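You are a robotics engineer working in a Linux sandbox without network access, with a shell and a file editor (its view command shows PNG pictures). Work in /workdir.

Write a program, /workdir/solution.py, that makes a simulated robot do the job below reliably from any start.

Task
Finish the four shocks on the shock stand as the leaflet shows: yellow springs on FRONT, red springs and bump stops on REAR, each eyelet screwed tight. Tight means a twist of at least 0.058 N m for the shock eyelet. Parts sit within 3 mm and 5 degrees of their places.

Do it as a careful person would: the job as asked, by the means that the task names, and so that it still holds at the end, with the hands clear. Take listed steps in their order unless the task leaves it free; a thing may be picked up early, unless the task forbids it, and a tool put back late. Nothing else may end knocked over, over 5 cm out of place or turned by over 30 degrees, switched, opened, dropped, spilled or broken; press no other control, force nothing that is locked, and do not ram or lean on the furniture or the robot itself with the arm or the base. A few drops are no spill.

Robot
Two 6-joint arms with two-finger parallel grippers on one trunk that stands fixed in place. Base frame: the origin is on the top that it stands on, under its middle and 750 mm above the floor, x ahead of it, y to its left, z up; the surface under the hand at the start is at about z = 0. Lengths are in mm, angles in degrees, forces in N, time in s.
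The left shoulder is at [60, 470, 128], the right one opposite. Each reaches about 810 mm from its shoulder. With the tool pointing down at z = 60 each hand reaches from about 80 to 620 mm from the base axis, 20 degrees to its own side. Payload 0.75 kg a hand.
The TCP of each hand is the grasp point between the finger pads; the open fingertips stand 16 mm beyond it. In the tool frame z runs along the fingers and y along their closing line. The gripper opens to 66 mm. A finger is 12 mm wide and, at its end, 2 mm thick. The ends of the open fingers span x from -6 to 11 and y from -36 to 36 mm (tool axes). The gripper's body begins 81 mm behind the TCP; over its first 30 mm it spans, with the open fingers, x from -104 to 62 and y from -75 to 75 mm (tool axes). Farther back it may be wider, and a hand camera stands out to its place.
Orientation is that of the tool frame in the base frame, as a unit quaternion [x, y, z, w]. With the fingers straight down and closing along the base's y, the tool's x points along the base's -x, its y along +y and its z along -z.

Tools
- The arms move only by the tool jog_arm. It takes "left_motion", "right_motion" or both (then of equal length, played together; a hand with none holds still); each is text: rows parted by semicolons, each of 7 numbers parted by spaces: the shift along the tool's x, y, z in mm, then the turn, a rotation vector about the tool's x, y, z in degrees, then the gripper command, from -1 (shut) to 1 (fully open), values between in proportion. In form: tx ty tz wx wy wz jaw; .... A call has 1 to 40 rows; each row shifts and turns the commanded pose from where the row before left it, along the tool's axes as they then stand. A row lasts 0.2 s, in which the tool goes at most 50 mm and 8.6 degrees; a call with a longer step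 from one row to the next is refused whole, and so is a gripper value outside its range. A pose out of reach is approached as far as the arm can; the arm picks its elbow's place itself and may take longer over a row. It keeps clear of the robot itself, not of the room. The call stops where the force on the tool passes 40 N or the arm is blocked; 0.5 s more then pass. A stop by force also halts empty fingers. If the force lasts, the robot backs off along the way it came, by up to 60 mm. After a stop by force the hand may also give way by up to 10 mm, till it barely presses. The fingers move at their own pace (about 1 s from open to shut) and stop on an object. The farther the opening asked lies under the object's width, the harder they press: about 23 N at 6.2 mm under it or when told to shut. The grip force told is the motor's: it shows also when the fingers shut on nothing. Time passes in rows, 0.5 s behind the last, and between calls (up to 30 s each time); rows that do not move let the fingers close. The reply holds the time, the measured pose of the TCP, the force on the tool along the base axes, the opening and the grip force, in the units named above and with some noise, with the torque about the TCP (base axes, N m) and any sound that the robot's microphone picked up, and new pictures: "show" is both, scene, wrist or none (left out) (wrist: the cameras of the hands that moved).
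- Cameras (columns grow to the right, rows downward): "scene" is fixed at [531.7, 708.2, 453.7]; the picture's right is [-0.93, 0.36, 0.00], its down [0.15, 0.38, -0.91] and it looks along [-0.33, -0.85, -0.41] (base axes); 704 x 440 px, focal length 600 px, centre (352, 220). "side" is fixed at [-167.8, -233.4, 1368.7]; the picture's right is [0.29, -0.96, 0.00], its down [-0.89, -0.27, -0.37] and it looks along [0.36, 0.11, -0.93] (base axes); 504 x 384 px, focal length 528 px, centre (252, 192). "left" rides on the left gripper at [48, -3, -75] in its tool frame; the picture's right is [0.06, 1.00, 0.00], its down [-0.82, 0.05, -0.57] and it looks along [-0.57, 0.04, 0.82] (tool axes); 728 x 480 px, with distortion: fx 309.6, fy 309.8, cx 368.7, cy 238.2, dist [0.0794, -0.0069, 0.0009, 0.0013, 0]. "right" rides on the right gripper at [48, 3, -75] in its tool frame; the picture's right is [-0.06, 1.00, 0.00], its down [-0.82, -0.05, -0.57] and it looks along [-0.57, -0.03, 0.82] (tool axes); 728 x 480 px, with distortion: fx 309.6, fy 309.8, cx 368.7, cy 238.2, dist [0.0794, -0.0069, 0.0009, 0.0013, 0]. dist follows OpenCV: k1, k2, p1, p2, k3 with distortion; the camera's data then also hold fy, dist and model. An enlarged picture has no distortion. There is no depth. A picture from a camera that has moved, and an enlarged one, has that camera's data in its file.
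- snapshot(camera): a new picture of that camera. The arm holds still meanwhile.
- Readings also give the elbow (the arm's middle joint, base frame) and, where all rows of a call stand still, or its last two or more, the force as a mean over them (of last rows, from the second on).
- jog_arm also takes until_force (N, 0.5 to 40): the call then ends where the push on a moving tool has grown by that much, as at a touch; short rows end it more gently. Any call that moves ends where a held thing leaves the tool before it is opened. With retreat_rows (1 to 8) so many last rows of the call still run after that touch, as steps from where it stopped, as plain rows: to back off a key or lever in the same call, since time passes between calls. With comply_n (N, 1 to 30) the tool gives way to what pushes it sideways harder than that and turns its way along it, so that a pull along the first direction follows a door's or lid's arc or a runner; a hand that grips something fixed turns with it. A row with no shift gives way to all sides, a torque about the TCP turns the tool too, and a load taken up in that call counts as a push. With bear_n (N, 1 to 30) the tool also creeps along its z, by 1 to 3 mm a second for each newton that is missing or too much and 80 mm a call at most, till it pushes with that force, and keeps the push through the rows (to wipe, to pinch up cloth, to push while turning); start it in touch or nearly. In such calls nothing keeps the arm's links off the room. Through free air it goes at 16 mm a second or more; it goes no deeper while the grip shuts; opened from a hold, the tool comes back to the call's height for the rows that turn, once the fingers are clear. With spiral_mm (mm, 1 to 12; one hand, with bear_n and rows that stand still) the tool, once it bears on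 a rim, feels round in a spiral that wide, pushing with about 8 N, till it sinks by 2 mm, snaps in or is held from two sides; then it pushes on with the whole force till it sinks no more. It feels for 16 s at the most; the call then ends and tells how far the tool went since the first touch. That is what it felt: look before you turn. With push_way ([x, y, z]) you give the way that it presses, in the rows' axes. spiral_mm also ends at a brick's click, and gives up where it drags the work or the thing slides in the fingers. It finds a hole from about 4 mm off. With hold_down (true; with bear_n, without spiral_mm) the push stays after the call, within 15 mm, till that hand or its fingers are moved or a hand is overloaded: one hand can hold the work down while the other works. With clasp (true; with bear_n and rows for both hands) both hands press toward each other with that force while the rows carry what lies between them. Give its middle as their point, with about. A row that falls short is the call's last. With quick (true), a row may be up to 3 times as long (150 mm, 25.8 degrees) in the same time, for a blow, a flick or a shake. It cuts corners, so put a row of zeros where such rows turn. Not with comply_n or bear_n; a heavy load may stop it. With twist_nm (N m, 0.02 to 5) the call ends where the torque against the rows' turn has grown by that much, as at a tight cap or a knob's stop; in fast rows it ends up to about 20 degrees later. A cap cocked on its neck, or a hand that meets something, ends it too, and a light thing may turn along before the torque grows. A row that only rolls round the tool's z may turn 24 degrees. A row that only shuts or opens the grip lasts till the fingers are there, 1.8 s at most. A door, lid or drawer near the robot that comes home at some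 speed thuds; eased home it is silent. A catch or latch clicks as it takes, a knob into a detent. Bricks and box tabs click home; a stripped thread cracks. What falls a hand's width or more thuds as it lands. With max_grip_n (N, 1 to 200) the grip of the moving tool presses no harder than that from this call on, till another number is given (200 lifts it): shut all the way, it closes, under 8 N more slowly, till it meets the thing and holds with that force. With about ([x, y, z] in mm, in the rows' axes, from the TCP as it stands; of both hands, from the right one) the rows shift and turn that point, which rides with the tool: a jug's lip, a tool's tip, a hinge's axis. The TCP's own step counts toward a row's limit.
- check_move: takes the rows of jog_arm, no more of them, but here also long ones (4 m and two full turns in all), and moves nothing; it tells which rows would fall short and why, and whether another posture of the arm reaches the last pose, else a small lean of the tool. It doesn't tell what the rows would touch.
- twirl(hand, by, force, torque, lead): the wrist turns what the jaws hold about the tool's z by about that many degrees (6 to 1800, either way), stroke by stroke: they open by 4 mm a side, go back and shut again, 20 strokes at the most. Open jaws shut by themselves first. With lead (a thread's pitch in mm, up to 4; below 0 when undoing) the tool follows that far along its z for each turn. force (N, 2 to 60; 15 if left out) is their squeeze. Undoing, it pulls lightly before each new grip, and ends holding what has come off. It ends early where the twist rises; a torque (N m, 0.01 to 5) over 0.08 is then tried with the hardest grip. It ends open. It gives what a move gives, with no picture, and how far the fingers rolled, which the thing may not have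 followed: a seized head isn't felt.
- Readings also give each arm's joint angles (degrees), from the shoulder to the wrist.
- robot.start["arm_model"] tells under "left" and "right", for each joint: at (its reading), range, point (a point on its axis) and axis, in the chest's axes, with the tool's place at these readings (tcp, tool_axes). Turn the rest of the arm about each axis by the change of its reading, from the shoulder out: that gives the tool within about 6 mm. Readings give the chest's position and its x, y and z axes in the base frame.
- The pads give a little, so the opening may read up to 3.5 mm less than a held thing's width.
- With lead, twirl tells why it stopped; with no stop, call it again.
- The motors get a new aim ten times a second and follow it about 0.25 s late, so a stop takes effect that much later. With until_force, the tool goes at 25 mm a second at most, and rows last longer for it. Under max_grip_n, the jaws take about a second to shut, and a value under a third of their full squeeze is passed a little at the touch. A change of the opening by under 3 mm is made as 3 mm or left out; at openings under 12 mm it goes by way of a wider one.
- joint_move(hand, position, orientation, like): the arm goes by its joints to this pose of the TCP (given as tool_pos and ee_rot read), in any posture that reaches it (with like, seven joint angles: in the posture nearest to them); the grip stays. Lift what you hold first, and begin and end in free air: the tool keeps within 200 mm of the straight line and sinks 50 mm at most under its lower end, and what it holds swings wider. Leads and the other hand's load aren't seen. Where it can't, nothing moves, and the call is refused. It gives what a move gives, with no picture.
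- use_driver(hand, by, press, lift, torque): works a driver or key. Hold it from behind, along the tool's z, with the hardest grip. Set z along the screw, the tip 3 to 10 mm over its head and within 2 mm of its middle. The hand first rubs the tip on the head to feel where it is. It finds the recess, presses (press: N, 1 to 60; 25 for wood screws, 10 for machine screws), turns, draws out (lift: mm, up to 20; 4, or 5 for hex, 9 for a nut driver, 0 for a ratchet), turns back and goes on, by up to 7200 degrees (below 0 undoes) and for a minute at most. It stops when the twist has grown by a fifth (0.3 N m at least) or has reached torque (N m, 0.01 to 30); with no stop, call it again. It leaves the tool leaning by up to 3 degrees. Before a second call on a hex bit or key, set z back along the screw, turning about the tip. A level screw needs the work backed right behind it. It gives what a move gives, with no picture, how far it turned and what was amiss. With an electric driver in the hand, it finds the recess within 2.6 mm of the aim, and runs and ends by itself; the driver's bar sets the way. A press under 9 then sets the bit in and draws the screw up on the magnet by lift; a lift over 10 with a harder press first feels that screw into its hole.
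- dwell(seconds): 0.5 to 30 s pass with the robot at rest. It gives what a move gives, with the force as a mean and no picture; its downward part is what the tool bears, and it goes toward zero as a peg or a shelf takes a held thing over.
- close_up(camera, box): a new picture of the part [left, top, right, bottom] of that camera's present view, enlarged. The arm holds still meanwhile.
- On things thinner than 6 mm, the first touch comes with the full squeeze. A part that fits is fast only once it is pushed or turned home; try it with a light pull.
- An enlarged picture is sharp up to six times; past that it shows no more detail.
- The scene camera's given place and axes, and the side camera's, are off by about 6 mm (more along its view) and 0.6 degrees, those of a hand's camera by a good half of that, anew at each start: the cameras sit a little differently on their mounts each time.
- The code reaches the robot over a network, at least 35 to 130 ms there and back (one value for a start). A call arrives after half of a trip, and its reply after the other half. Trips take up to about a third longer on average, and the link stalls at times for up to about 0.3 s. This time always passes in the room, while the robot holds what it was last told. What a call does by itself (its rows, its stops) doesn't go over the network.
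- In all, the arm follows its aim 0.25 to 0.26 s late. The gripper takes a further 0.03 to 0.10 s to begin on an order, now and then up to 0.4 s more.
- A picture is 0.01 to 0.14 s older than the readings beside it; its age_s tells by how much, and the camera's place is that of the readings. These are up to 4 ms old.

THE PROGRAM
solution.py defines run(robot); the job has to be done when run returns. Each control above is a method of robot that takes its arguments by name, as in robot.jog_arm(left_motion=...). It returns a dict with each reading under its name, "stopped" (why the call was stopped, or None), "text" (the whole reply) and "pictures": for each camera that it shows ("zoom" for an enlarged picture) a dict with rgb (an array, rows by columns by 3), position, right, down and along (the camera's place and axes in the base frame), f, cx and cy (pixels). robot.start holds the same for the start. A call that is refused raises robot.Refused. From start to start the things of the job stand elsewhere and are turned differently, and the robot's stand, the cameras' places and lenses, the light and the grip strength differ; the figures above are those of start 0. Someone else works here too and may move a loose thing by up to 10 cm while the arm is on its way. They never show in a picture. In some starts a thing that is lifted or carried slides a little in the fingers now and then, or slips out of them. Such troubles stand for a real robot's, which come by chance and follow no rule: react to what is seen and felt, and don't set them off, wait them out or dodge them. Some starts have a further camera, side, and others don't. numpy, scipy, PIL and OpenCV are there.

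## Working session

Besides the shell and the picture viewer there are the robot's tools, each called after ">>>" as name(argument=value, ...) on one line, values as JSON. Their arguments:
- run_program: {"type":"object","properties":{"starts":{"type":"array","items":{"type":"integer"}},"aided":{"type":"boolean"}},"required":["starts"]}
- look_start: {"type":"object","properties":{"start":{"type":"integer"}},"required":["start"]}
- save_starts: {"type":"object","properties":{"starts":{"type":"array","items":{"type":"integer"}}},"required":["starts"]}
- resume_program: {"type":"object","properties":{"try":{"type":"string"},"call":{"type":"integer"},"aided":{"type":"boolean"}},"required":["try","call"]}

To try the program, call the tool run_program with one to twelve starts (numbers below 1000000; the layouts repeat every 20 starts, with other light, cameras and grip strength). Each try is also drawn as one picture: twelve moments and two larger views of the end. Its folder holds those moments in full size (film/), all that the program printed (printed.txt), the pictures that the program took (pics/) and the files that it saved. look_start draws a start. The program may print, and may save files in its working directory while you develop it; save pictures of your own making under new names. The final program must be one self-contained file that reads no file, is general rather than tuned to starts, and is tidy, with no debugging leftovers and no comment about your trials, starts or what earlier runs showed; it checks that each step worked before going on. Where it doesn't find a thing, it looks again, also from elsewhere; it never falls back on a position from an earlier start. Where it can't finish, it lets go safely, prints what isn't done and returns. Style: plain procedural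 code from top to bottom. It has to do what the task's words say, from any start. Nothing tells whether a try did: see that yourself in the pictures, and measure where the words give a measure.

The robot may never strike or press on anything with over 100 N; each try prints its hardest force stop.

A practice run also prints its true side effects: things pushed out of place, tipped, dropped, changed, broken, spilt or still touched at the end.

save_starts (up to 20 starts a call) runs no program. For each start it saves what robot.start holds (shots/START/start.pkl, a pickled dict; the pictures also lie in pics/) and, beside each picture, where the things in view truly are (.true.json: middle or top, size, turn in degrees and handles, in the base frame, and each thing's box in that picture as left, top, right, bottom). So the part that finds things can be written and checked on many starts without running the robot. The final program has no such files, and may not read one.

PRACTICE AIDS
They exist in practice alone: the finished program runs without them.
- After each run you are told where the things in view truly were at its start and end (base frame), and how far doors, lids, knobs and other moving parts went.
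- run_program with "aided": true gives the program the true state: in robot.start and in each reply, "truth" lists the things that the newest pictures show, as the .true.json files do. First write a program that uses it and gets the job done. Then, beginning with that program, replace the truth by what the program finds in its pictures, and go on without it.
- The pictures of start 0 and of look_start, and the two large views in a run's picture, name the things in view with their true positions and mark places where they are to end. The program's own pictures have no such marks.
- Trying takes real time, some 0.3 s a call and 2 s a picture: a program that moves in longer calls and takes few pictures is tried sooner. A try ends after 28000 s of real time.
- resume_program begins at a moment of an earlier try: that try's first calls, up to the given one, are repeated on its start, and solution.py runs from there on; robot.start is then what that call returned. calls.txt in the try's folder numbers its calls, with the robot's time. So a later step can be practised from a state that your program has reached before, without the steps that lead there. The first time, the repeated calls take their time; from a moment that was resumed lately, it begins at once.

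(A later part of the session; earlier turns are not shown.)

View /workdir/v/a.png

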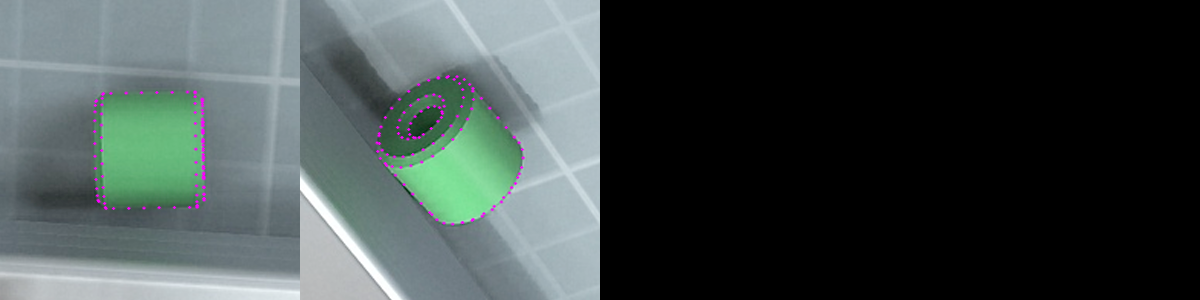

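```bash
cd /workdir && wc -l src/*.py && cat build.py
```

```text
   109 src/p0_head.py
   304 src/p1_arm.py
   263 src/p2_grid.py
   167 src/p3_room.py
   258 src/p4_shapes.py
   287 src/p5_survey.py
   224 src/p6_plans.py
   228 src/p7_work.py
   124 src/p8_screw.py
    62 src/p9_run.py
  2026 total
import sys,glob,re
parts=sorted(glob.glob('/workdir/src/p*.py'))
s='\n\n'.join(open(p).read().rstrip('\n')+'\n' for p in parts)
open('/workdir/dev/sol.py','w').write(s)
if sys.argv[1:]==['final']:
    s=re.sub(r'\n{4,}','\n\n\n',''.join(l for l in s.splitlines(True) if not l.rstrip().endswith('#D')))
else:
    for t in sys.argv[1:]: s+='\n\n'+open('/workdir/dev/'+t+'.py').read()
open('/workdir/solution.py','w').write(s)
```

```bash
cd /workdir && cat src/p0_head.py src/p1_arm.py
```

```text
"""Finishes the four shocks on the shock stand.

Lengths are in mm, angles in radians unless a name says otherwise, and poses are 4 x 4 matrices.
The world frame is that of the grid on the cutting mat, which lies close to the base frame.
"""
from itertools import product

import cv2
import numpy as np
from scipy.ndimage import map_coordinates
from scipy.optimize import least_squares
from scipy.spatial.transform import Rotation

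DEG = np.pi / 180
HANDS = ("left", "right")
SIDE = {"left": 1, "right": -1}
X, Y, Z = np.eye(3)
HALF_TURN = np.diag([1.0, -1.0, -1.0, 1.0])

STEPS = ("collar", "bump stop", "short spring", "long spring", "cup", "eyelet")
PARTS_OF = {"FRONT": ("collar", "short spring", "cup", "eyelet"),
            "REAR": ("collar", "bump stop", "long spring", "cup", "eyelet")}
MAT_Z = 16.0
STAND_Z = 34.0
ENGAGED = 3.0  # how far above its seat an eyelet sits before it is screwed down

ARM = {}
WORLD = {}


class Trouble(Exception):
    """A step cannot be carried out."""


def note(*a): pass  #D
def keep(*a): pass  #D
def dump(*a): pass  #D
def state(*a): pass  #D
def checkpoint(*a): pass  #D


# ---------------------------------------------------------------- geometry

def first(items):
    return items[0]


def rot(vector):
    return cv2.Rodrigues(np.asarray(vector, float))[0]


def rotvec(matrix):
    return Rotation.from_matrix(matrix).as_rotvec()


def pose(rotation, position):
    result = np.eye(4)
    result[:3, :3], result[:3, 3] = rotation, position
    return result


def shift(vector):
    return pose(np.eye(3), vector)


def lifted(frame, height):
    return shift(Z * height) @ frame


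def turn_about(point, vector):
    rotation = rot(vector)
    return pose(rotation, point - rotation @ point)


def inverse(frame):
    return pose(frame[:3, :3].T, -frame[:3, :3].T @ frame[:3, 3])


def apply(frame, points):
    return np.asarray(points) @ frame[:3, :3].T + frame[:3, 3]


def unit(vector):
    return vector / np.maximum(np.linalg.norm(vector, axis=-1, keepdims=True), 1e-9)


def wrap(angle, period=2 * np.pi):
    return (angle + period / 2) % period - period / 2


def align(start, end):
    """The shortest rotation that takes one direction to another."""
    axis = np.cross(start, end)
    if np.linalg.norm(axis) < 1e-9:
        return np.eye(3) if start @ end > 0 else rot(unit(np.cross(start, [0.6, 0.8, 0.1])) * np.pi)
    return rot(unit(axis) * np.arctan2(np.linalg.norm(axis), start @ end))


def downward(yaw, pitch=0.0):
    """A tool orientation with a level closing line. A positive pitch lifts the camera's side."""
    return rot(Z * yaw) @ np.diag([-1.0, 1.0, -1.0]) @ rot(Y * pitch)


def heading(frame):
    return np.arctan2(-frame[0, 1], frame[1, 1])


def tilt_of(frame):
    return np.arccos(np.clip(frame[2, 2], -1, 1))
# ---------------------------------------------------------------- the arms

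HAND_TO_TOOL = np.array([[0.0, 0, 1], [0, 1, 0], [-1, 0, 0]])
FRICTION = np.array([0.3, 0.5, 0.4, 0.15, 0.1, 0.3]) * DEG
STICKING = np.array([0.35, 0.3, 0.2, -1, -1, 0.4]) * DEG
SAG = np.array([0.0, 0.9, 0.55, 0.0, 0.15, 0.1]) * DEG
LOWEST_ANGLES = np.array([-74, -112, 13, -150, 15, -157]) * DEG
HIGHEST_ANGLES = np.array([74, 40, 132, 150, 122, 157]) * DEG
CALIBRATION_SPREAD = np.r_[[2.5 * DEG] * 6, [4.0] * 3, [0.4 * DEG] * 3, [6.0, 6.0, 3.0], [0.2 * DEG] * 3]
STEADY_BEND = 28 * DEG
LIFT, SPIN = np.eye(6)[[1, 5]]
FULL_GAP = 66.0


def set_up_arms(robot):
    start = robot.start
    for hand in HANDS:
        model = start["arm_model"][hand]
        points = np.array([model["point"][1], model["point"][3], model["point"][5], model["tcp"]])
        ARM[hand] = {"shoulder": points[0] + start["chest position"],
                     "links": np.linalg.norm(np.diff(points, axis=0), axis=1),
                     "errors": np.zeros(18), "foot": np.eye(4), "sightings": [], "residual": None,
                     "sag": SAG.copy(), "bias": np.zeros(6), "passes": 0, "in step": False,
                     "opening": FULL_GAP, "held": None, "outlook": None}
    take_readings(start)
    for hand in HANDS:
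        ARM[hand]["aim"] = ARM[hand]["read"]
        ARM[hand]["mount"] = inverse(ARM[hand]["read"]) @ camera_as_read(start["pictures"][hand])


def take_readings(reply):
    for hand in HANDS:
        if hand + "_tool_pos" in reply:
            rotation = Rotation.from_quat(reply[hand + "_ee_rot"]).as_matrix()
            ARM[hand].update(read=pose(rotation, reply[hand + "_tool_pos"]), gap=reply[hand + "_finger_gap"],
                             force=np.array(reply[hand + "_ft_force"]), twist=-rotation[:, 2] @ reply[hand + "_torque"])
    return reply


def camera_as_read(picture):
    axes = np.array([picture["right"], picture["down"], picture["along"]]).T
    return pose(Rotation.from_matrix(axes).as_matrix(), picture["position"])


def joints(hand, tool):
    """Pan, lift, elbow bend, forearm roll, wrist pitch and spin for a pose of the tool."""
    upper, fore, palm = ARM[hand]["links"]
    wrist = tool[:3, 3] - palm * tool[:3, 2] - ARM[hand]["shoulder"]
    pan = np.arctan2(wrist[1], wrist[0])
    bend = np.arccos(min((wrist @ wrist - upper ** 2 - fore ** 2) / (2 * upper * fore), 1.0))
    lift = -np.arctan2(wrist[2], np.hypot(*wrist[:2])) - np.arctan2(fore * np.sin(bend), upper + fore * np.cos(bend))
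    rest = (rot(Z * pan) @ rot(Y * (lift + bend))).T @ tool[:3, :3] @ HAND_TO_TOOL.T
    return np.array([pan, lift, bend, np.arctan2(rest[1, 0], -rest[2, 0]),
                     np.arctan2(np.hypot(*rest[0, 1:]), rest[0, 0]), np.arctan2(rest[0, 1], rest[0, 2])])


def linkage(hand, angles):
    """A point on each joint's axis, the axes, and the pose of the tool."""
    upper, fore, palm = ARM[hand]["links"]
    point, rotation, points, axes = ARM[hand]["shoulder"], np.eye(3), [], []
    for axis, angle, length in zip((Z, Y, Y, X, Y, X), angles, (0, upper, fore, 0, 0, palm)):
        points.append(point)
        axes.append(rotation @ axis)
        rotation = rotation @ rot(axis * angle)
        point = point + length * rotation[:, 0]
    return np.array(points), np.array(axes), pose(rotation @ HAND_TO_TOOL, point)


def arm_foot(hand, errors):
    return shift(errors[12:15]) @ turn_about(ARM[hand]["shoulder"], errors[15:18])


def camera_mount(hand, errors=None):
    errors = ARM[hand]["errors"] if errors is None else errors
    return ARM[hand]["mount"] @ pose(rot(errors[9:12]), errors[6:9])


def with_residual(hand, tool, sign):
    """Near the last picture, adds or takes off what the arm's model could not explain in that picture."""
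    if ARM[hand]["residual"] is None:
        return tool
    seen_at, move, turn = ARM[hand]["residual"]
    apart = np.linalg.norm(tool[:3, 3] - seen_at[:3, 3]) + 150 * np.linalg.norm(tool[:3, :3] - seen_at[:3, :3])
    weight = sign * np.exp(-(apart / 120) ** 2)
    return pose(rot(turn * weight) @ tool[:3, :3], tool[:3, 3] + move * weight)


def tool_at(hand, angles):
    """The true pose of the tool when the joints read these angles."""
    arm = ARM[hand]
    return with_residual(hand, arm["foot"] @ linkage(hand, angles + arm["errors"][:6])[2], 1)


def true_tool(hand):
    return tool_at(hand, joints(hand, ARM[hand]["read"]))


def angles_for(hand, tool):
    """What the joints read when the tool truly has this pose."""
    arm = ARM[hand]
    return joints(hand, inverse(arm["foot"]) @ with_residual(hand, tool, -1)) - arm["errors"][:6]


def reach_margin(hand, tool):
    """The angle that the joint nearest to its limit has left."""
    angles = angles_for(hand, tool)
    return min(np.min(angles - LOWEST_ANGLES), np.min(HIGHEST_ANGLES - angles))


def leaned(hand, tool, pivot=None, bend=0.0, give=0.0):
    """The pose, leaned toward the shoulder about a point as far as reaching it requires.

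    A nearly straight elbow is unsteady, so a bend may be asked for, less give times the lean that it costs.
    """
    pivot = tool[:3, 3] if pivot is None else pivot
    axis = unit(np.cross(pivot - ARM[hand]["shoulder"], Z))
    for lean in np.r_[np.arange(0, 6, 0.25), np.arange(6, 45)] * DEG:
        result = turn_about(pivot, axis * lean) @ tool
        angles = angles_for(hand, result)
        if angles[2] > max(LOWEST_ANGLES[2], bend - give * lean) and angles[4] < HIGHEST_ANGLES[4]:
            return result
    return tool


def raised(hand, goal, tip, rise):
    """The pose with the tip straight above its place in a goal, for which the elbow need not get much straighter."""
    above = lifted(goal, rise)
    return leaned(hand, above, apply(above, tip), min(angles_for(hand, goal)[2], STEADY_BEND) - 3 * DEG)


def calibrate(hand, read, camera, covariance):
    """Fits the offsets of joints, camera and foot to all places at which the camera has seen itself."""
    arm = ARM[hand]
    certainty = np.linalg.inv(2 * covariance + np.diag(np.r_[[0.2] * 3, [0.04 * DEG] * 3] ** 2))
    arm["sightings"] = arm["sightings"][:9] + arm["sightings"][9:][-24:] + [(joints(hand, read), camera, certainty)]
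    errors = arm["errors"]
    for _ in range(3 if len(arm["sightings"]) < 6 else 1):
        normal, pull = np.diag(CALIBRATION_SPREAD ** -2), -errors * CALIBRATION_SPREAD ** -2
        foot, mount = arm_foot(hand, errors), camera_mount(hand, errors)
        for angles, seen, weight in arm["sightings"]:
            points, axes, tool = linkage(hand, angles + errors[:6])
            points, expected = apply(foot, points), foot @ tool @ mount
            place, rotation, zero = expected[:3, 3], expected[:3, :3], np.zeros((3, 3))
            slope = np.block([[np.cross(axes, place - points).T, rotation, zero, np.eye(3),
                               np.cross(np.eye(3), place - points[0]).T],
                              [axes.T, zero, rotation, zero, np.eye(3)]])
            miss = np.r_[seen[:3, 3] - place, rotvec(seen[:3, :3] @ rotation.T)]
            if len(arm["sightings"]) > 6:
                weight = weight / np.sqrt(1 + miss @ weight @ miss / 12)
            normal += slope.T @ weight @ slope
            pull += slope.T @ weight @ miss
        errors = errors + np.linalg.solve(normal, pull)
    arm.update(errors=errors, foot=arm_foot(hand, errors), residual=None)
    seen, expected = camera @ inverse(camera_mount(hand)), tool_at(hand, joints(hand, read))
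    arm["residual"] = (seen, seen[:3, 3] - expected[:3, 3], rotvec(seen[:3, :3] @ expected[:3, :3].T))


def jog(hand, rows, rest=1, **options):
    """Plays rows of shifts and turns (in degrees) with the present opening, and then rows of rest."""
    arm = ARM[hand]
    jaw = 2 * arm["opening"] / FULL_GAP - 1
    rows = [[*row, jaw] for row in list(rows) + [np.zeros(6)] * rest]
    for done in range(0, len(rows), 40):
        text = ";".join(" ".join("%.4f" % value for value in row) for row in rows[done:done + 40])
        try:
            reply = take_readings(WORLD["robot"].jog_arm(**{hand + "_motion": text}, **options))
            stop = reply["stopped"] or "out of reach" in reply["text"] and "the pose is out of reach"
        except WORLD["robot"].Refused as refusal:
            stop = str(refusal)
        if stop:
            arm.update({"aim": arm["read"], "in step": False})
            raise Trouble("the %s arm was stopped: %s" % (hand, stop))


def play(hand, path, rest=1, **options):
    """Sends the motors' aim through the given joint angles, one row each."""
    rows = []
    for angles in path:
        aim = linkage(hand, np.r_[angles[:2], max(angles[2], 4 * DEG), angles[3:]])[2]
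        step = inverse(ARM[hand]["aim"]) @ aim
        turn = rotvec(step[:3, :3])
        count = int(max(np.linalg.norm(step[:3, 3]) / 48, np.linalg.norm(turn) / (8.4 * DEG))) + 1
        rows += [np.r_[rot(turn * i / count).T @ step[:3, 3], turn / DEG] / count for i in range(count)]
        ARM[hand]["aim"] = aim
    jog(hand, rows, rest, **options)


def set_opening(hand, opening, **options):
    ARM[hand]["opening"] = opening
    play(hand, [], **options)


def get_in_step(hand):
    """Gives the arm an aim that is exactly known. The hand has to be in free air."""
    aim = linkage(hand, joints(hand, ARM[hand]["read"]) - ARM[hand]["sag"])[2]
    try:
        take_readings(WORLD["robot"].joint_move(hand=hand, position=aim[:3, 3].tolist(),
                                                orientation=Rotation.from_matrix(aim[:3, :3]).as_quat().tolist()))
        ARM[hand].update({"aim": aim, "in step": True})
    except WORLD["robot"].Refused as refusal:
        print("The %s arm goes on from its readings: %s" % (hand, refusal))


def follow(hand, legs, pace=36.0, rest=1):
    """Moves along legs, each a list of joint angles, at up to pace mm a row and easing at their ends."""
    arm = ARM[hand]
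    last, path = joints(hand, arm["aim"]), []
    for leg in legs:
        corners = np.array([last] + [angles - arm["sag"] for angles in leg])
        tools = np.array([linkage(hand, angles)[2] for angles in corners])
        lengths = np.maximum(np.linalg.norm(np.diff(tools[:, :3, 3], axis=0), axis=1) / pace,
                             np.linalg.norm(np.diff(tools[:, :3, :3], axis=0), axis=(1, 2)) / (11 * DEG))
        way = np.r_[0, np.cumsum(lengths + 1e-6)]
        count = int(1.4 * way[-1]) + 1
        shares = np.arange(1, count + 1) / count
        eased = (shares - 0.4 * np.sin(2 * np.pi * shares) / (2 * np.pi)) * way[-1]
        path += list(np.array([np.interp(eased, way, column) for column in corners.T]).T)
        last = corners[-1]
    play(hand, path, rest)
    arm.update(bias=np.zeros(6), passes=0)


def offset_from(hand, goal, tip):
    """How far a point that rides with the tool is from where a pose puts it."""
    return apply(true_tool(hand), tip) - apply(goal, tip)


def hover(hand, goal, tip, tolerance, passes=8):
    """Comes down on a pose in free air, with a run-up in every joint so that friction leaves the same lag each time.

    This is repeated until the tip is near enough, and teaches how the arm lags there. Returns whether it is.
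    """
    arm = ARM[hand]
    angles = angles_for(hand, goal)
    way = angles - angles_for(hand, raised(hand, goal, tip, 10))
    way[1] = max(way[1], 0.5 * DEG)
    signs = np.where(np.abs(way) > 0.3 * DEG, np.sign(way), 1)
    extra = signs * np.maximum(1.3 * DEG - way * signs, 0)
    for count in range(passes):
        end = angles - arm["sag"] - arm["bias"] + FRICTION * signs
        play(hand, [end - way - extra * share for share in (1, 1, 0.6)]
             + [end - (way + 0.4 * extra) * share for share in (0.8, 0.55, 0.3, 0.1, 0)])
        arm["bias"] = arm["bias"] + (joints(hand, arm["read"]) - angles) / (arm["passes"] + 1.3)
        arm["passes"] = min(arm["passes"] + 1, 2)
        offset = offset_from(hand, goal, tip)
        note("hover", offset)  #D
        if np.hypot(*offset[:2]) < tolerance * (1 + 0.12 * count) and -2.5 < offset[2] < 4:
            return True
    return False


def nudge(hand, goal, tip, free=True):
    """A short straight move. Joints that would hardly turn stay stuck, and the others make up for them."""
    arm = ARM[hand]
    now = joints(hand, arm["read"])
    points, axes, tool = linkage(hand, now)
    slope = np.r_[np.cross(axes, apply(tool, tip) - points).T, axes.T * 60] * np.c_[[1, 1, 0.6, 1, 1, 1]]
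    wanted = angles_for(hand, goal) - now
    moving = np.abs(wanted) > STICKING
    change = np.zeros(6)
    change[moving] = np.linalg.lstsq(slope[:, moving], slope @ wanted, rcond=None)[0]
    start = now - arm["sag"] - arm["bias"] + FRICTION * np.clip(change / (0.1 * DEG), -1, 1)
    count = int(np.linalg.norm(offset_from(hand, goal, tip)) / 4) + 2
    play(hand, [start + change * (i + 1) / count for i in range(count)])
    if free:
        arm["bias"] = arm["bias"] + 0.3 * (np.abs(change) > 0.15 * DEG) * (joints(hand, arm["read"]) - now - change)
    note("nudge", offset_from(hand, goal, tip), change / DEG, (joints(hand, arm["read"]) - now - change) / DEG, arm["force"], arm["gap"])  #D
    return offset_from(hand, goal, tip)


def slide(hand, goal, tip, free=True):
    """Goes straight up or down to a pose, unless it is held up. Returns how far from it the tip ends."""
    height = offset_from(hand, goal, tip)[2]
    for rise in np.linspace(height, 0, int(abs(height) / 16) + 2)[1:]:
        if nudge(hand, raised(hand, goal, tip, rise), tip, free)[2] * np.sign(height) > 6:
            break
    return offset_from(hand, goal, tip)


def shoulder_turn(hand, goal, tip):
    """The turn of the shoulder's lift alone that brings the tip to its height in a pose."""
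    points, axes, tool = linkage(hand, joints(hand, ARM[hand]["read"]))
    return -offset_from(hand, goal, tip)[2] / np.cross(axes[1], apply(tool, tip) - points[1])[2]


def sink(hand, goal, tip, wiggles=np.zeros((5, 6))):
    """Lowers the tool to a pose's height by the shoulder alone, which keeps it from straying.

    The wiggles, one set of joint angles for each row, are laid over that move.
    """
    arm, turn = ARM[hand], shoulder_turn(hand, goal, tip)
    start = joints(hand, arm["read"]) - arm["sag"] - arm["bias"] + LIFT * FRICTION * np.sign(turn)
    play(hand, [start + LIFT * turn * (i + 1) / len(wiggles) + wiggle for i, wiggle in enumerate(wiggles)])
    note("sink", offset_from(hand, goal, tip), len(wiggles), arm["force"], arm["gap"])  #D
    return offset_from(hand, goal, tip)


def stirring(hand, goal, tip):
    """Wiggles of the wrist that take the tip over its place in a pose and round it in small circles."""
    points, axes, tool = linkage(hand, joints(hand, ARM[hand]["read"]))
    slope = np.cross(axes, apply(tool, tip) - points)[3:5, :2]
    phases = np.linspace(0, 4 * np.pi, 17)[1:]
    circles = 2.5 * np.sqrt(np.abs(np.sin(phases / 4)))[:, None] * np.c_[np.cos(phases), np.sin(phases)]
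    return (circles - offset_from(hand, goal, tip)[:2]) @ np.linalg.inv(slope) @ np.eye(6)[3:5]
```

```bash
cd /workdir && cat src/p3_room.py src/p6_plans.py
```

```text
# ---------------------------------------------------------------- obstacles and ways round them

PAD = np.array([2.5, 0.0, 16.0])
TRAVEL_HEIGHT = 108.0


def hand_points(opening):
    """Points on the skin of the fingers and of the gripper's body, in the tool's frame."""
    points = []
    for back in (0, 3, 6, 9, 12, 16, 20, 24, 28, 33, 38, 44, 50, 57, 64, 71, 78, 86):
        for across in (-1, 0, 1):
            for out in (0, 2 + 0.21 * back):
                points += [[PAD[0] + across * (5.3 + 0.26 * back), side * (opening / 2 + out), PAD[2] - back]
                           for side in (-1, 1)]
    for left, right, half, low, high in ((-38, 28, 75, -78, -125), (28, 62, 10, -75, -97), (-112, -40, 32, -90, -142)):
        xs, ys = (np.linspace(a, b, int((b - a) / 8) + 2) for a, b in ((left, right), (-half, half)))
        points += [[x, y, low] for x in xs for y in ys]
        points += [[x, y, z] for x in (left, right) for y in ys[::3] for z in ((low + high) / 2, high)]
    points += [[40 * np.cos(angle), 40 * np.sin(angle), z] for angle in np.arange(8) * np.pi / 4 for z in (-160, -215)]
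    return np.array(points)


def part_points(part):
    """Points round a part, in the frame in which its pose is given."""
    shape = SHAPES[part["kind"]]
    angles = np.arange(12) * np.pi / 6
    ring = np.c_[np.cos(angles), np.sin(angles), np.zeros(12)] * shape["radius"]
    levels = np.linspace(-0.5, 0.5, int(shape["height"] / 15) + 2) * shape["height"]
    return apply(part["pose"], np.vstack([ring + Z * level for level in levels]))


def carried_points(hand):
    arm = ARM[hand]
    if arm["held"] is None:
        return hand_points(arm["opening"])
    return np.vstack([hand_points(arm["gap"]), part_points(arm["held"])])


def obstacles(leave_out=()):
    """Upright cylinders (x, y, radius, top) round the loose things and the shocks."""
    rows = [[0.0, 0.0, 50.0, 900.0]] + [[*ARM[hand]["shoulder"][:2], 110.0, 170.0] for hand in HANDS]
    rows += WORLD["lumps"]
    for part in WORLD["parts"]:
        if not any(part is other for other in leave_out):
            points = part_points(part)
            radius = np.linalg.norm(points[:, :2] - part["pose"][:2, 3], axis=1).max()
            rows.append([*part["pose"][:2, 3], radius, points[:, 2].max()])
    for shock in WORLD["shocks"]:
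        if not any(shock is other for other in leave_out):
            rows += [[*shock["foot"][:2], radius, top] for radius, top in shock_outline(shock)]
    return np.array(rows)


def beyond_box(points, box):
    """How far points lie outside a box (lower and upper corner) as seen from above; negative inside."""
    outside = np.maximum(box[0] - points[..., :2], points[..., :2] - box[1])
    return np.linalg.norm(np.maximum(outside, 0), axis=-1) + np.minimum(outside.max(-1), 0)


def apart(beside, above):
    return np.hypot(np.maximum(beside, 0), np.maximum(above, 0)) + np.minimum(np.maximum(beside, above), 0)


def clearance(points, cylinders):
    """The distance from each point to the nearest thing that stands on the table or the board."""
    low, high = points[:, :2].min(0), points[:, :2].max(0)
    near = cylinders[beyond_box(cylinders, (low, high)) < cylinders[:, 2] + 30]
    result = np.full(len(points), 30.0)
    if len(near):
        beside = np.linalg.norm(points[:, None, :2] - near[:, :2], axis=2) - near[:, 2]
        result = np.minimum(result, apart(beside, points[:, 2:] - near[:, 3]).min(1))
    return np.minimum(result, apart(beyond_box(points, WORLD["stand"]), points[:, 2] - STAND_Z))


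def headroom(points):
    """The distance from each point to the table or the board."""
    return np.minimum(points[:, 2], apart(beyond_box(points, WORLD["board"]), points[:, 2] - MAT_Z))


def outreach(points):
    """How deep points go into the space of the leaflet, which leans back, or of what stands beside the board."""
    foot, right, left = WORLD["leaflet"]
    x, y, z = points.T
    ahead = np.minimum(x - foot + 10 - 0.55 * z, np.minimum(y - right, left - y) + 20)
    aside = np.maximum(y - WORLD["board"][1][1], WORLD["board"][0][1] - y) - 70
    return max(0.0, 2 * ahead.max(), np.minimum(aside, 125 - z).max())


def column(hand, tool, height):
    """The joint angles along the vertical from a pose up to a height above it."""
    return [angles_for(hand, leaned(hand, lifted(tool, rise)) if rise else tool)
            for rise in np.linspace(0, height, int(height / 12) + 2)]


def plan_travel(hand, goal):
    """Legs straight up, across by the joints, and straight down, which keep clear of everything."""
    start, points, cylinders = true_tool(hand), carried_points(hand), obstacles()
    lowest = [apply(tool, points)[:, 2].min() for tool in (start, goal)]
    best = None
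    for level in TRAVEL_HEIGHT + np.array([8, 40, 60, 75, 90, 110, 135]):
        up, down = (column(hand, tool, max(level - low, 0)) for tool, low in zip((start, goal), lowest))
        across = np.linspace(up[-1], down[-1], int(np.abs(up[-1] - down[-1]) @ [14, 14, 10, 6, 6, 3]) + 2)
        clouds = [apply(tool_at(hand, angles), points) for angles in across]
        room = min(min(clearance(cloud, cylinders).min(), cloud[:, 2].min() - TRAVEL_HEIGHT + 20) for cloud in clouds)
        room -= max(outreach(cloud) for cloud in clouds) / 5
        if best is None or room > best[0] + 1:
            best = room, [leg for leg in (up, across, down[::-1]) if np.ptp(leg, axis=0).max() > 1e-4]
        if room >= 15:
            break
    if best[0] < 2:
        raise Trouble("the %s hand has no free way" % hand)
    return best[1]


def travel(hand, goal, rest=1):
    if not ARM[hand]["in step"]:
        tool = true_tool(hand)
        lowest = apply(tool, carried_points(hand))[:, 2].min()
        if lowest < TRAVEL_HEIGHT + 70:
            follow(hand, [column(hand, tool, TRAVEL_HEIGHT + 70 - lowest)])
        get_in_step(hand)
    if WORLD["working"] not in (None, hand):
        park(WORLD["working"])
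    WORLD["working"], ARM[hand]["outlook"] = hand, None
    follow(hand, plan_travel(hand, goal), rest=rest)


def park(hand):
    """Takes a hand out of the way, to where its camera looks along the board."""
    travel(hand, pose(downward(-SIDE[hand] * 98 * DEG, -18 * DEG), [415, SIDE[hand] * 345, 255]))
    ARM[hand]["opening"] = FULL_GAP if ARM[hand]["held"] is None else 0.0
    play(hand, [], 4)
    WORLD["working"] = None


def sight_pose(hand, point, yaw, pitch, distance):
    """The pose of the tool from which its camera has a point ahead, above the fingers."""
    camera = pose(downward(yaw, pitch), [0, 0, 0]) @ camera_mount(hand)
    return pose(downward(yaw, pitch), point - apply(camera, unit(np.array([0, -0.12, 1])) * distance))


def look_at(hand, point, size, slant, earlier=(), leave_out=()):
    """An enlarged picture of a place, slanted so far from above and from another side than the earlier views."""
    now, points = joints(hand, ARM[hand]["read"]), carried_points(hand)
    cylinders, screens = obstacles(), obstacles(leave_out)
    choices = []
    for yaw in np.arange(18) * 20 * DEG:
        for pitch in 28 * DEG - slant + np.array([0, -10, 10]) * DEG:
            for distance in (190, 230, 270, 310, 360):
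                tool = sight_pose(hand, point, yaw, pitch, distance)
                if reach_margin(hand, tool) < 3 * DEG:
                    continue
                cloud = apply(tool, points)
                if cloud[:, 2].min() < TRAVEL_HEIGHT + 10 or clearance(cloud, cylinders).min() < 20:
                    continue
                way = unit((tool @ camera_mount(hand))[:3, 3] - point)
                sight = clearance(point + np.outer(np.arange(20, 160, 7), way), screens).min()
                turns = [np.arccos(min(way @ unit(view["camera"][:3, 3] - point), 1)) for view in earlier]
                cost = (np.abs(angles_for(hand, tool) - now) @ [1, 1, 1, 0.5, 0.5, 0.5] + distance / 150
                        + 3 * abs(np.arccos(way[2]) - slant) + outreach(cloud) / 10 + 0.3 * max(0, 14 - sight)
                        + 8 * sum(max(0, 45 * DEG - turn) for turn in turns))
                choices.append((cost, tool))
                break
    if not choices:
        raise Trouble("the %s hand cannot look at that place" % hand)
    travel(hand, min(choices, key=first)[1], rest=3)
    return enlarge(look(hand), point, size)
# ---------------------------------------------------------------- choosing grips and places

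YAWS = np.arange(24) * 15 * DEG
LOWEST_PITCH, HIGHEST_PITCH = -57 * DEG, 43 * DEG
PITCHES = np.array([-56, -52, -44, -36, -27, -18, -9, 0, 9, 18, 27, 34, 38, 42]) * DEG
UPRIGHT_PITCHES = np.array([0, -10, -20, -30]) * DEG
SKEWS = np.array([0, -22, 22, -11, 11]) * DEG
PLAY = 12.0
DETOUR = 3.0
RING_LEAD = 46 * DEG


def stands(part):
    return tilt_of(part["pose"]) < (20 if part["kind"] == "eyelet" else 8) * DEG


def hold_on(part):
    """The width at which a part is taken, and the stretch of its axis that the pads are to cover."""
    kind, shape = part["kind"], SHAPES[part["kind"]]
    if kind == "eyelet":
        return (7.0, 4.5, 14.0) if stands(part) else (11.0, -13.0, -4.0)
    if "spring" in kind:
        return 2 * shape["radius"], shape["height"] / 2 - 22, shape["height"] / 2
    return 2 * shape["radius"], -2.0 if kind == "cup" else 0.5 - shape["height"] / 2, shape["height"] / 2 - 0.5


def pitch_of(tool):
    return np.arctan2(tool[2, 0], -tool[2, 2])


def effort(hand, tool, rise, points, cylinders):
    """How awkward it is to come down to a pose from a height above it. Infinite where it cannot be done."""
    angles = np.array([angles_for(hand, tool), angles_for(hand, leaned(hand, lifted(tool, rise)))])
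    margin = min(np.min(angles - LOWEST_ANGLES), np.min(HIGHEST_ANGLES - angles))
    if margin < 0 or angles[0, 2] < STEADY_BEND - 8 * DEG:
        return np.inf
    cloud = apply(tool, points)
    rooms = np.array([clearance(cloud, cylinders).min(), headroom(cloud[points[:, 2] < -14]).min(), 30.0])
    if cloud[:, 2].min() < MAT_Z - 1.5:
        rooms[2] = 2 * apart(beyond_box(cloud, WORLD["board"]), cloud[:, 2] - MAT_Z).min()
    if rooms.min() < 2.5:
        return np.inf
    stretch = max(STEADY_BEND + 4 * DEG - angles[1, 2], 0)
    return np.sum([5, 3, 3] / rooms) + 8 / (margin / DEG + 4) + outreach(cloud) / 12 + 0.1 * abs(angles[0, 5]) + 3 * stretch


def grip_pose(part, rotation):
    """The pose in which the pads cover the most of a part and stay off the ground, and the share that they cover."""
    width, low, high = hold_on(part)
    line = apply(part["pose"], np.outer(np.linspace(low, high, 12), Z))
    best = (-1.0, None)
    tips = np.array([PAD + [x * (5.3 + 0.26 * back), y * ((width + PLAY) / 2 + out * (2 + 0.21 * back)), -back]
                     for back in (0, 3, 6, 9, 12, 16) for x in (-1, 1) for y in (-1, 1) for out in (0, 1)]) @ rotation.T
    depth = np.ptp(line @ rotation[:, 2]) / 2
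    depth = depth + 1.5 * (rotation[2, 2] > -0.995) if stands(part) else max(depth + 1.5, 4.0)
    beside_board = beyond_box(part["pose"][:3, 3], WORLD["board"]) > 0
    for across, aside in product((0, -3, 3) if beside_board else (0,), (0, -2, 2, -4, 4, -5, 5)):
        penalty = 0.015 * abs(aside) + 0.06 * abs(across)
        if best[0] + penalty > 0.97:
            continue
        place = line.mean(0) - rotation @ (PAD + [aside, across, -depth])
        while headroom(tips + place).min() < 1.6:
            place = place + 0.5 * Z
        local = (line - place) @ rotation - PAD
        inside = np.minimum(-local[:, 2], 4.5 - 0.2 * local[:, 2] - np.abs(local[:, 0]))
        cover = np.clip(inside + 0.5, 0, 2).mean() / 2 - penalty
        if cover > best[0]:
            best = cover, pose(rotation, place)
    return best


def grips(hand, part, cramped):
    """For each angle between fingers and part, the best way to take it: effort and pose of the tool."""
    frame = part["pose"]
    if part["kind"] == "eyelet" and stands(part):
        yaws, pitches = heading(frame) + np.array([0, np.pi]), UPRIGHT_PITCHES[:3]
    else:
        yaws = YAWS if abs(frame[2, 2]) > 0.97 else np.arctan2(frame[1, 2], frame[0, 2]) + np.array([0, np.pi])
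        pitches = UPRIGHT_PITCHES if stands(part) else PITCHES
    points, cylinders, best = hand_points(hold_on(part)[0] + PLAY), obstacles([part]), {}
    ends = [frame, frame @ HALF_TURN] if "spring" in part["kind"] and frame[2, 2] < 0.3 else [frame]
    swerves, cants = [0], [0]
    if cramped:
        pitches, swerves, cants = PITCHES, SKEWS[:1 if len(yaws) > 2 else 3], SKEWS
    for end, pitch, yaw, swerve, cant in product(ends, pitches, yaws, swerves, cants):
        cover, tool = grip_pose(dict(part, pose=end), rot(downward(yaw)[:, 0] * cant) @ downward(yaw + swerve, pitch))
        if cover < 0.15:
            continue
        cost = effort(hand, tool, 35, points, cylinders) + 0.25 / cover + np.abs([pitch, swerve, cant]) @ [0.5, 4, 4]
        cost += sum(2.0 for failed in part["failed grips"] if np.abs(failed - tool)[:3, :3].max() < 0.3)
        slant = round(np.arctan2(*(end[:3, 2] @ tool[:3, :3])[[0, 2]]) / (4 * DEG))
        if cost < best.get(slant, (np.inf,))[0]:
            best[slant] = cost, tool
    return list(best.values())


def as_held(part, tool):
    """The part in the tool's frame, once the fingers have closed on it."""
    frame = inverse(tool) @ part["pose"]
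    upward = PAD - frame[:3, 3] if "spring" in part["kind"] else -Z
    if part["kind"] not in ("cup", "eyelet") and frame[:3, 2] @ upward < 0:
        frame = frame @ HALF_TURN
    rotation = align(frame[:3, 2], unit(frame[:3, 2] * [1, 0, 1])) @ frame[:3, :3]
    return {"kind": part["kind"], "pose": pose(rotation, frame[:3, 3] * [1, 0, 1]), "width": hold_on(part)[0]}


def underside(part):
    return apply(part["pose"], -Z * SHAPES[part["kind"]]["height"] / 2)


def placing(held, yaw, tilt, place):
    """The pose of the tool that tips the held part so far about the closing line and rests it on a place."""
    level = downward(yaw)
    rotation = align(level @ held["pose"][:3, 2], rot(level[:, 1] * tilt) @ Z) @ level
    height = -lowest_point(SHAPES[held["kind"]], rotation @ held["pose"][:3, :3])
    return pose(rotation, place + Z * height - rotation @ held["pose"][:3, 3])


def on_shock(hand, held, shock, yaw, level):
    """The pose of the tool that has the held part on a shock's axis with its underside at a level."""
    place = np.r_[shock["foot"][:2], level]
    return leaned(hand, placing(held, yaw, 0.0, place), place, STEADY_BEND, 1.5)


def plan_mounting(hand, held, shock):
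    """The effort of putting the held part on a shock, the yaw for it, and the level at which to let go."""
    kind, best = held["kind"], (np.inf, None, None)
    yaws, seat = YAWS, seat_level(kind, shock)
    if kind == "eyelet":
        ring = heading(placing(held, 0.0, 0.0, np.zeros(3)) @ held["pose"])
        yaws, seat = heading(WORLD["stand frame"]) - ring + RING_LEAD + np.array([-0.5, 0.5]) * np.pi, seat + ENGAGED
    excess = max(abs(pitch_of(placing(held, 0.0, 0.0, np.zeros(3))) / DEG + 10) - 24, 0)
    if excess > 8:
        return best
    points, cylinders = hand_points(held["width"] + 5), obstacles()
    for yaw in yaws:
        lean = tilt_of(on_shock(hand, held, shock, yaw, tip_level(shock) + 8) @ held["pose"])
        if lean > (6 if kind == "eyelet" else 1) * DEG:
            continue
        for level in np.arange(seat, max(seat, min(seat + 26, entry_level(kind, shock) - 14)) + 0.1, 2):
            cost = effort(hand, on_shock(hand, held, shock, yaw, level), tip_level(shock) + 20 - level, points, cylinders)
            total = cost + (level - seat) / 30 + 0.2 * lean / DEG + 0.5 * excess
            best = min(best, (total, yaw, level), key=first)
            if cost < 1.4:
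                break
    return best


def free_spots(hands):
    """A few places on the mat with room round them, where these hands work well."""
    places = CELLS[::10, ::10].reshape(-1, 2)
    places = places[beyond_box(places, WORLD["board"]) < -30]
    cylinders = np.vstack([obstacles(), [[*place, 25, 0] for place in WORLD["pegs"]]])
    room = np.minimum((np.linalg.norm(places[:, None] - cylinders[:, :2], axis=2) - cylinders[:, 2]).min(1),
                      beyond_box(places, WORLD["stand"]))
    reach = np.max([np.abs(np.linalg.norm(places - ARM[hand]["shoulder"][:2], axis=1) - 380) for hand in hands], 0)
    costs, spots = 60 / np.clip(room, 1, 90) + (reach / 130) ** 2 + 100 * (room < 28), []
    while len(spots) < 5 and costs.min() < 100:
        spots.append((costs.min() / 2, np.r_[places[costs.argmin()], MAT_Z]))
        costs[np.linalg.norm(places - spots[-1][1][:2], axis=1) < 40] = np.inf
    return spots


def resting(held, yaw, tilt, spot):
    """The pose of the tool for letting go of a part on the mat, and how far the part then still has to fall."""
    tool = placing(held, yaw, tilt, spot)
    fall = max(MAT_Z + 0.8 - apply(tool, hand_points(held["width"]))[:, 2].min(), 0)
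    return lifted(tool, fall), fall


def plan_setting_down(hand, held, spots):
    """The effort of putting the held part on the mat so that it is better to take, with place, yaw and tilt.

    It is stood upright if the hand can be pitched that far, and else laid on its side.
    """
    best, lying = (np.inf, None, None, None), (97 if held["kind"] == "eyelet" else 90) * DEG
    points, cylinders = hand_points(held["width"] + PLAY), obstacles()
    for tilts in (np.array([0, 4, -4, 8, -8]) * DEG, np.array([1, -1, 0.95, -0.95]) * lying):
        pitches = [pitch_of(placing(held, 0.0, tilt, np.zeros(3))) for tilt in tilts]
        tilts = [tilt for tilt, pitch in zip(tilts, pitches) if LOWEST_PITCH < pitch < HIGHEST_PITCH]
        for tilt in tilts[:3]:
            for spot_cost, spot in spots:
                for yaw in YAWS[::2]:
                    tool, fall = resting(held, yaw, tilt, spot)
                    cost = effort(hand, tool, 35, points, cylinders) + spot_cost + min(6 * abs(tilt), DETOUR) + fall / 3
                    if abs(tilt) > 1 and cost < best[0]:
                        part = {"kind": held["kind"], "pose": tool @ held["pose"]}
                        cost += min(effort(hand, grip_pose(part, downward(yaw + turn, pitch * DEG))[1], 35, points, cylinders)
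                                    for turn, pitch in ((np.pi * (tilt < 0), 40), (np.pi * (tilt > 0), -52)))
                    best = min(best, (cost, spot, yaw, tilt), key=first)
        if best[0] < np.inf:
            break
    return best


def hand_beside(shock):
    return "left" if shock["foot"][1] > 0 else "right"


def best_grip(part, shock, cramped):
    """The effort, the hand and the pose of its tool that bring a part to a shock, or nearer to it."""
    choices = sorted(((cost + 0.2 * (hand != WORLD["working"]), hand, tool)
                      for hand in HANDS for cost, tool in grips(hand, part, cramped)), key=first)
    best, spots = (np.inf, None, None), {hand: free_spots((hand, hand_beside(shock))) for hand in HANDS}
    for cost, hand, tool in choices:
        if cost < best[0]:
            best = min(best, (cost + plan_mounting(hand, as_held(part, tool), shock)[0], hand, tool), key=first)
    for cost, hand, tool in choices:
        if cost + DETOUR + 0.5 < best[0]:
            cost += DETOUR + plan_setting_down(hand, as_held(part, tool), spots[hand])[0]
            best = min(best, (cost, hand, tool), key=first)
    return best


def choose_grip(part, shock):
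    """The hand and the pose for taking a part: square to it if there is room, and else somewhat askew."""
    for cramped in (False, True):
        cost, hand, tool = best_grip(part, shock, cramped)
        if hand is not None:
            note("grip", hand, cost, heading(tool) / DEG, pitch_of(tool) / DEG, cramped)  #D
            return hand, tool
    forget(part)
    WORLD["searched"].append((part["kind"], part["pose"][:3, 3]))
    raise Trouble("no hand can take the %s where it lies" % part["kind"])
```

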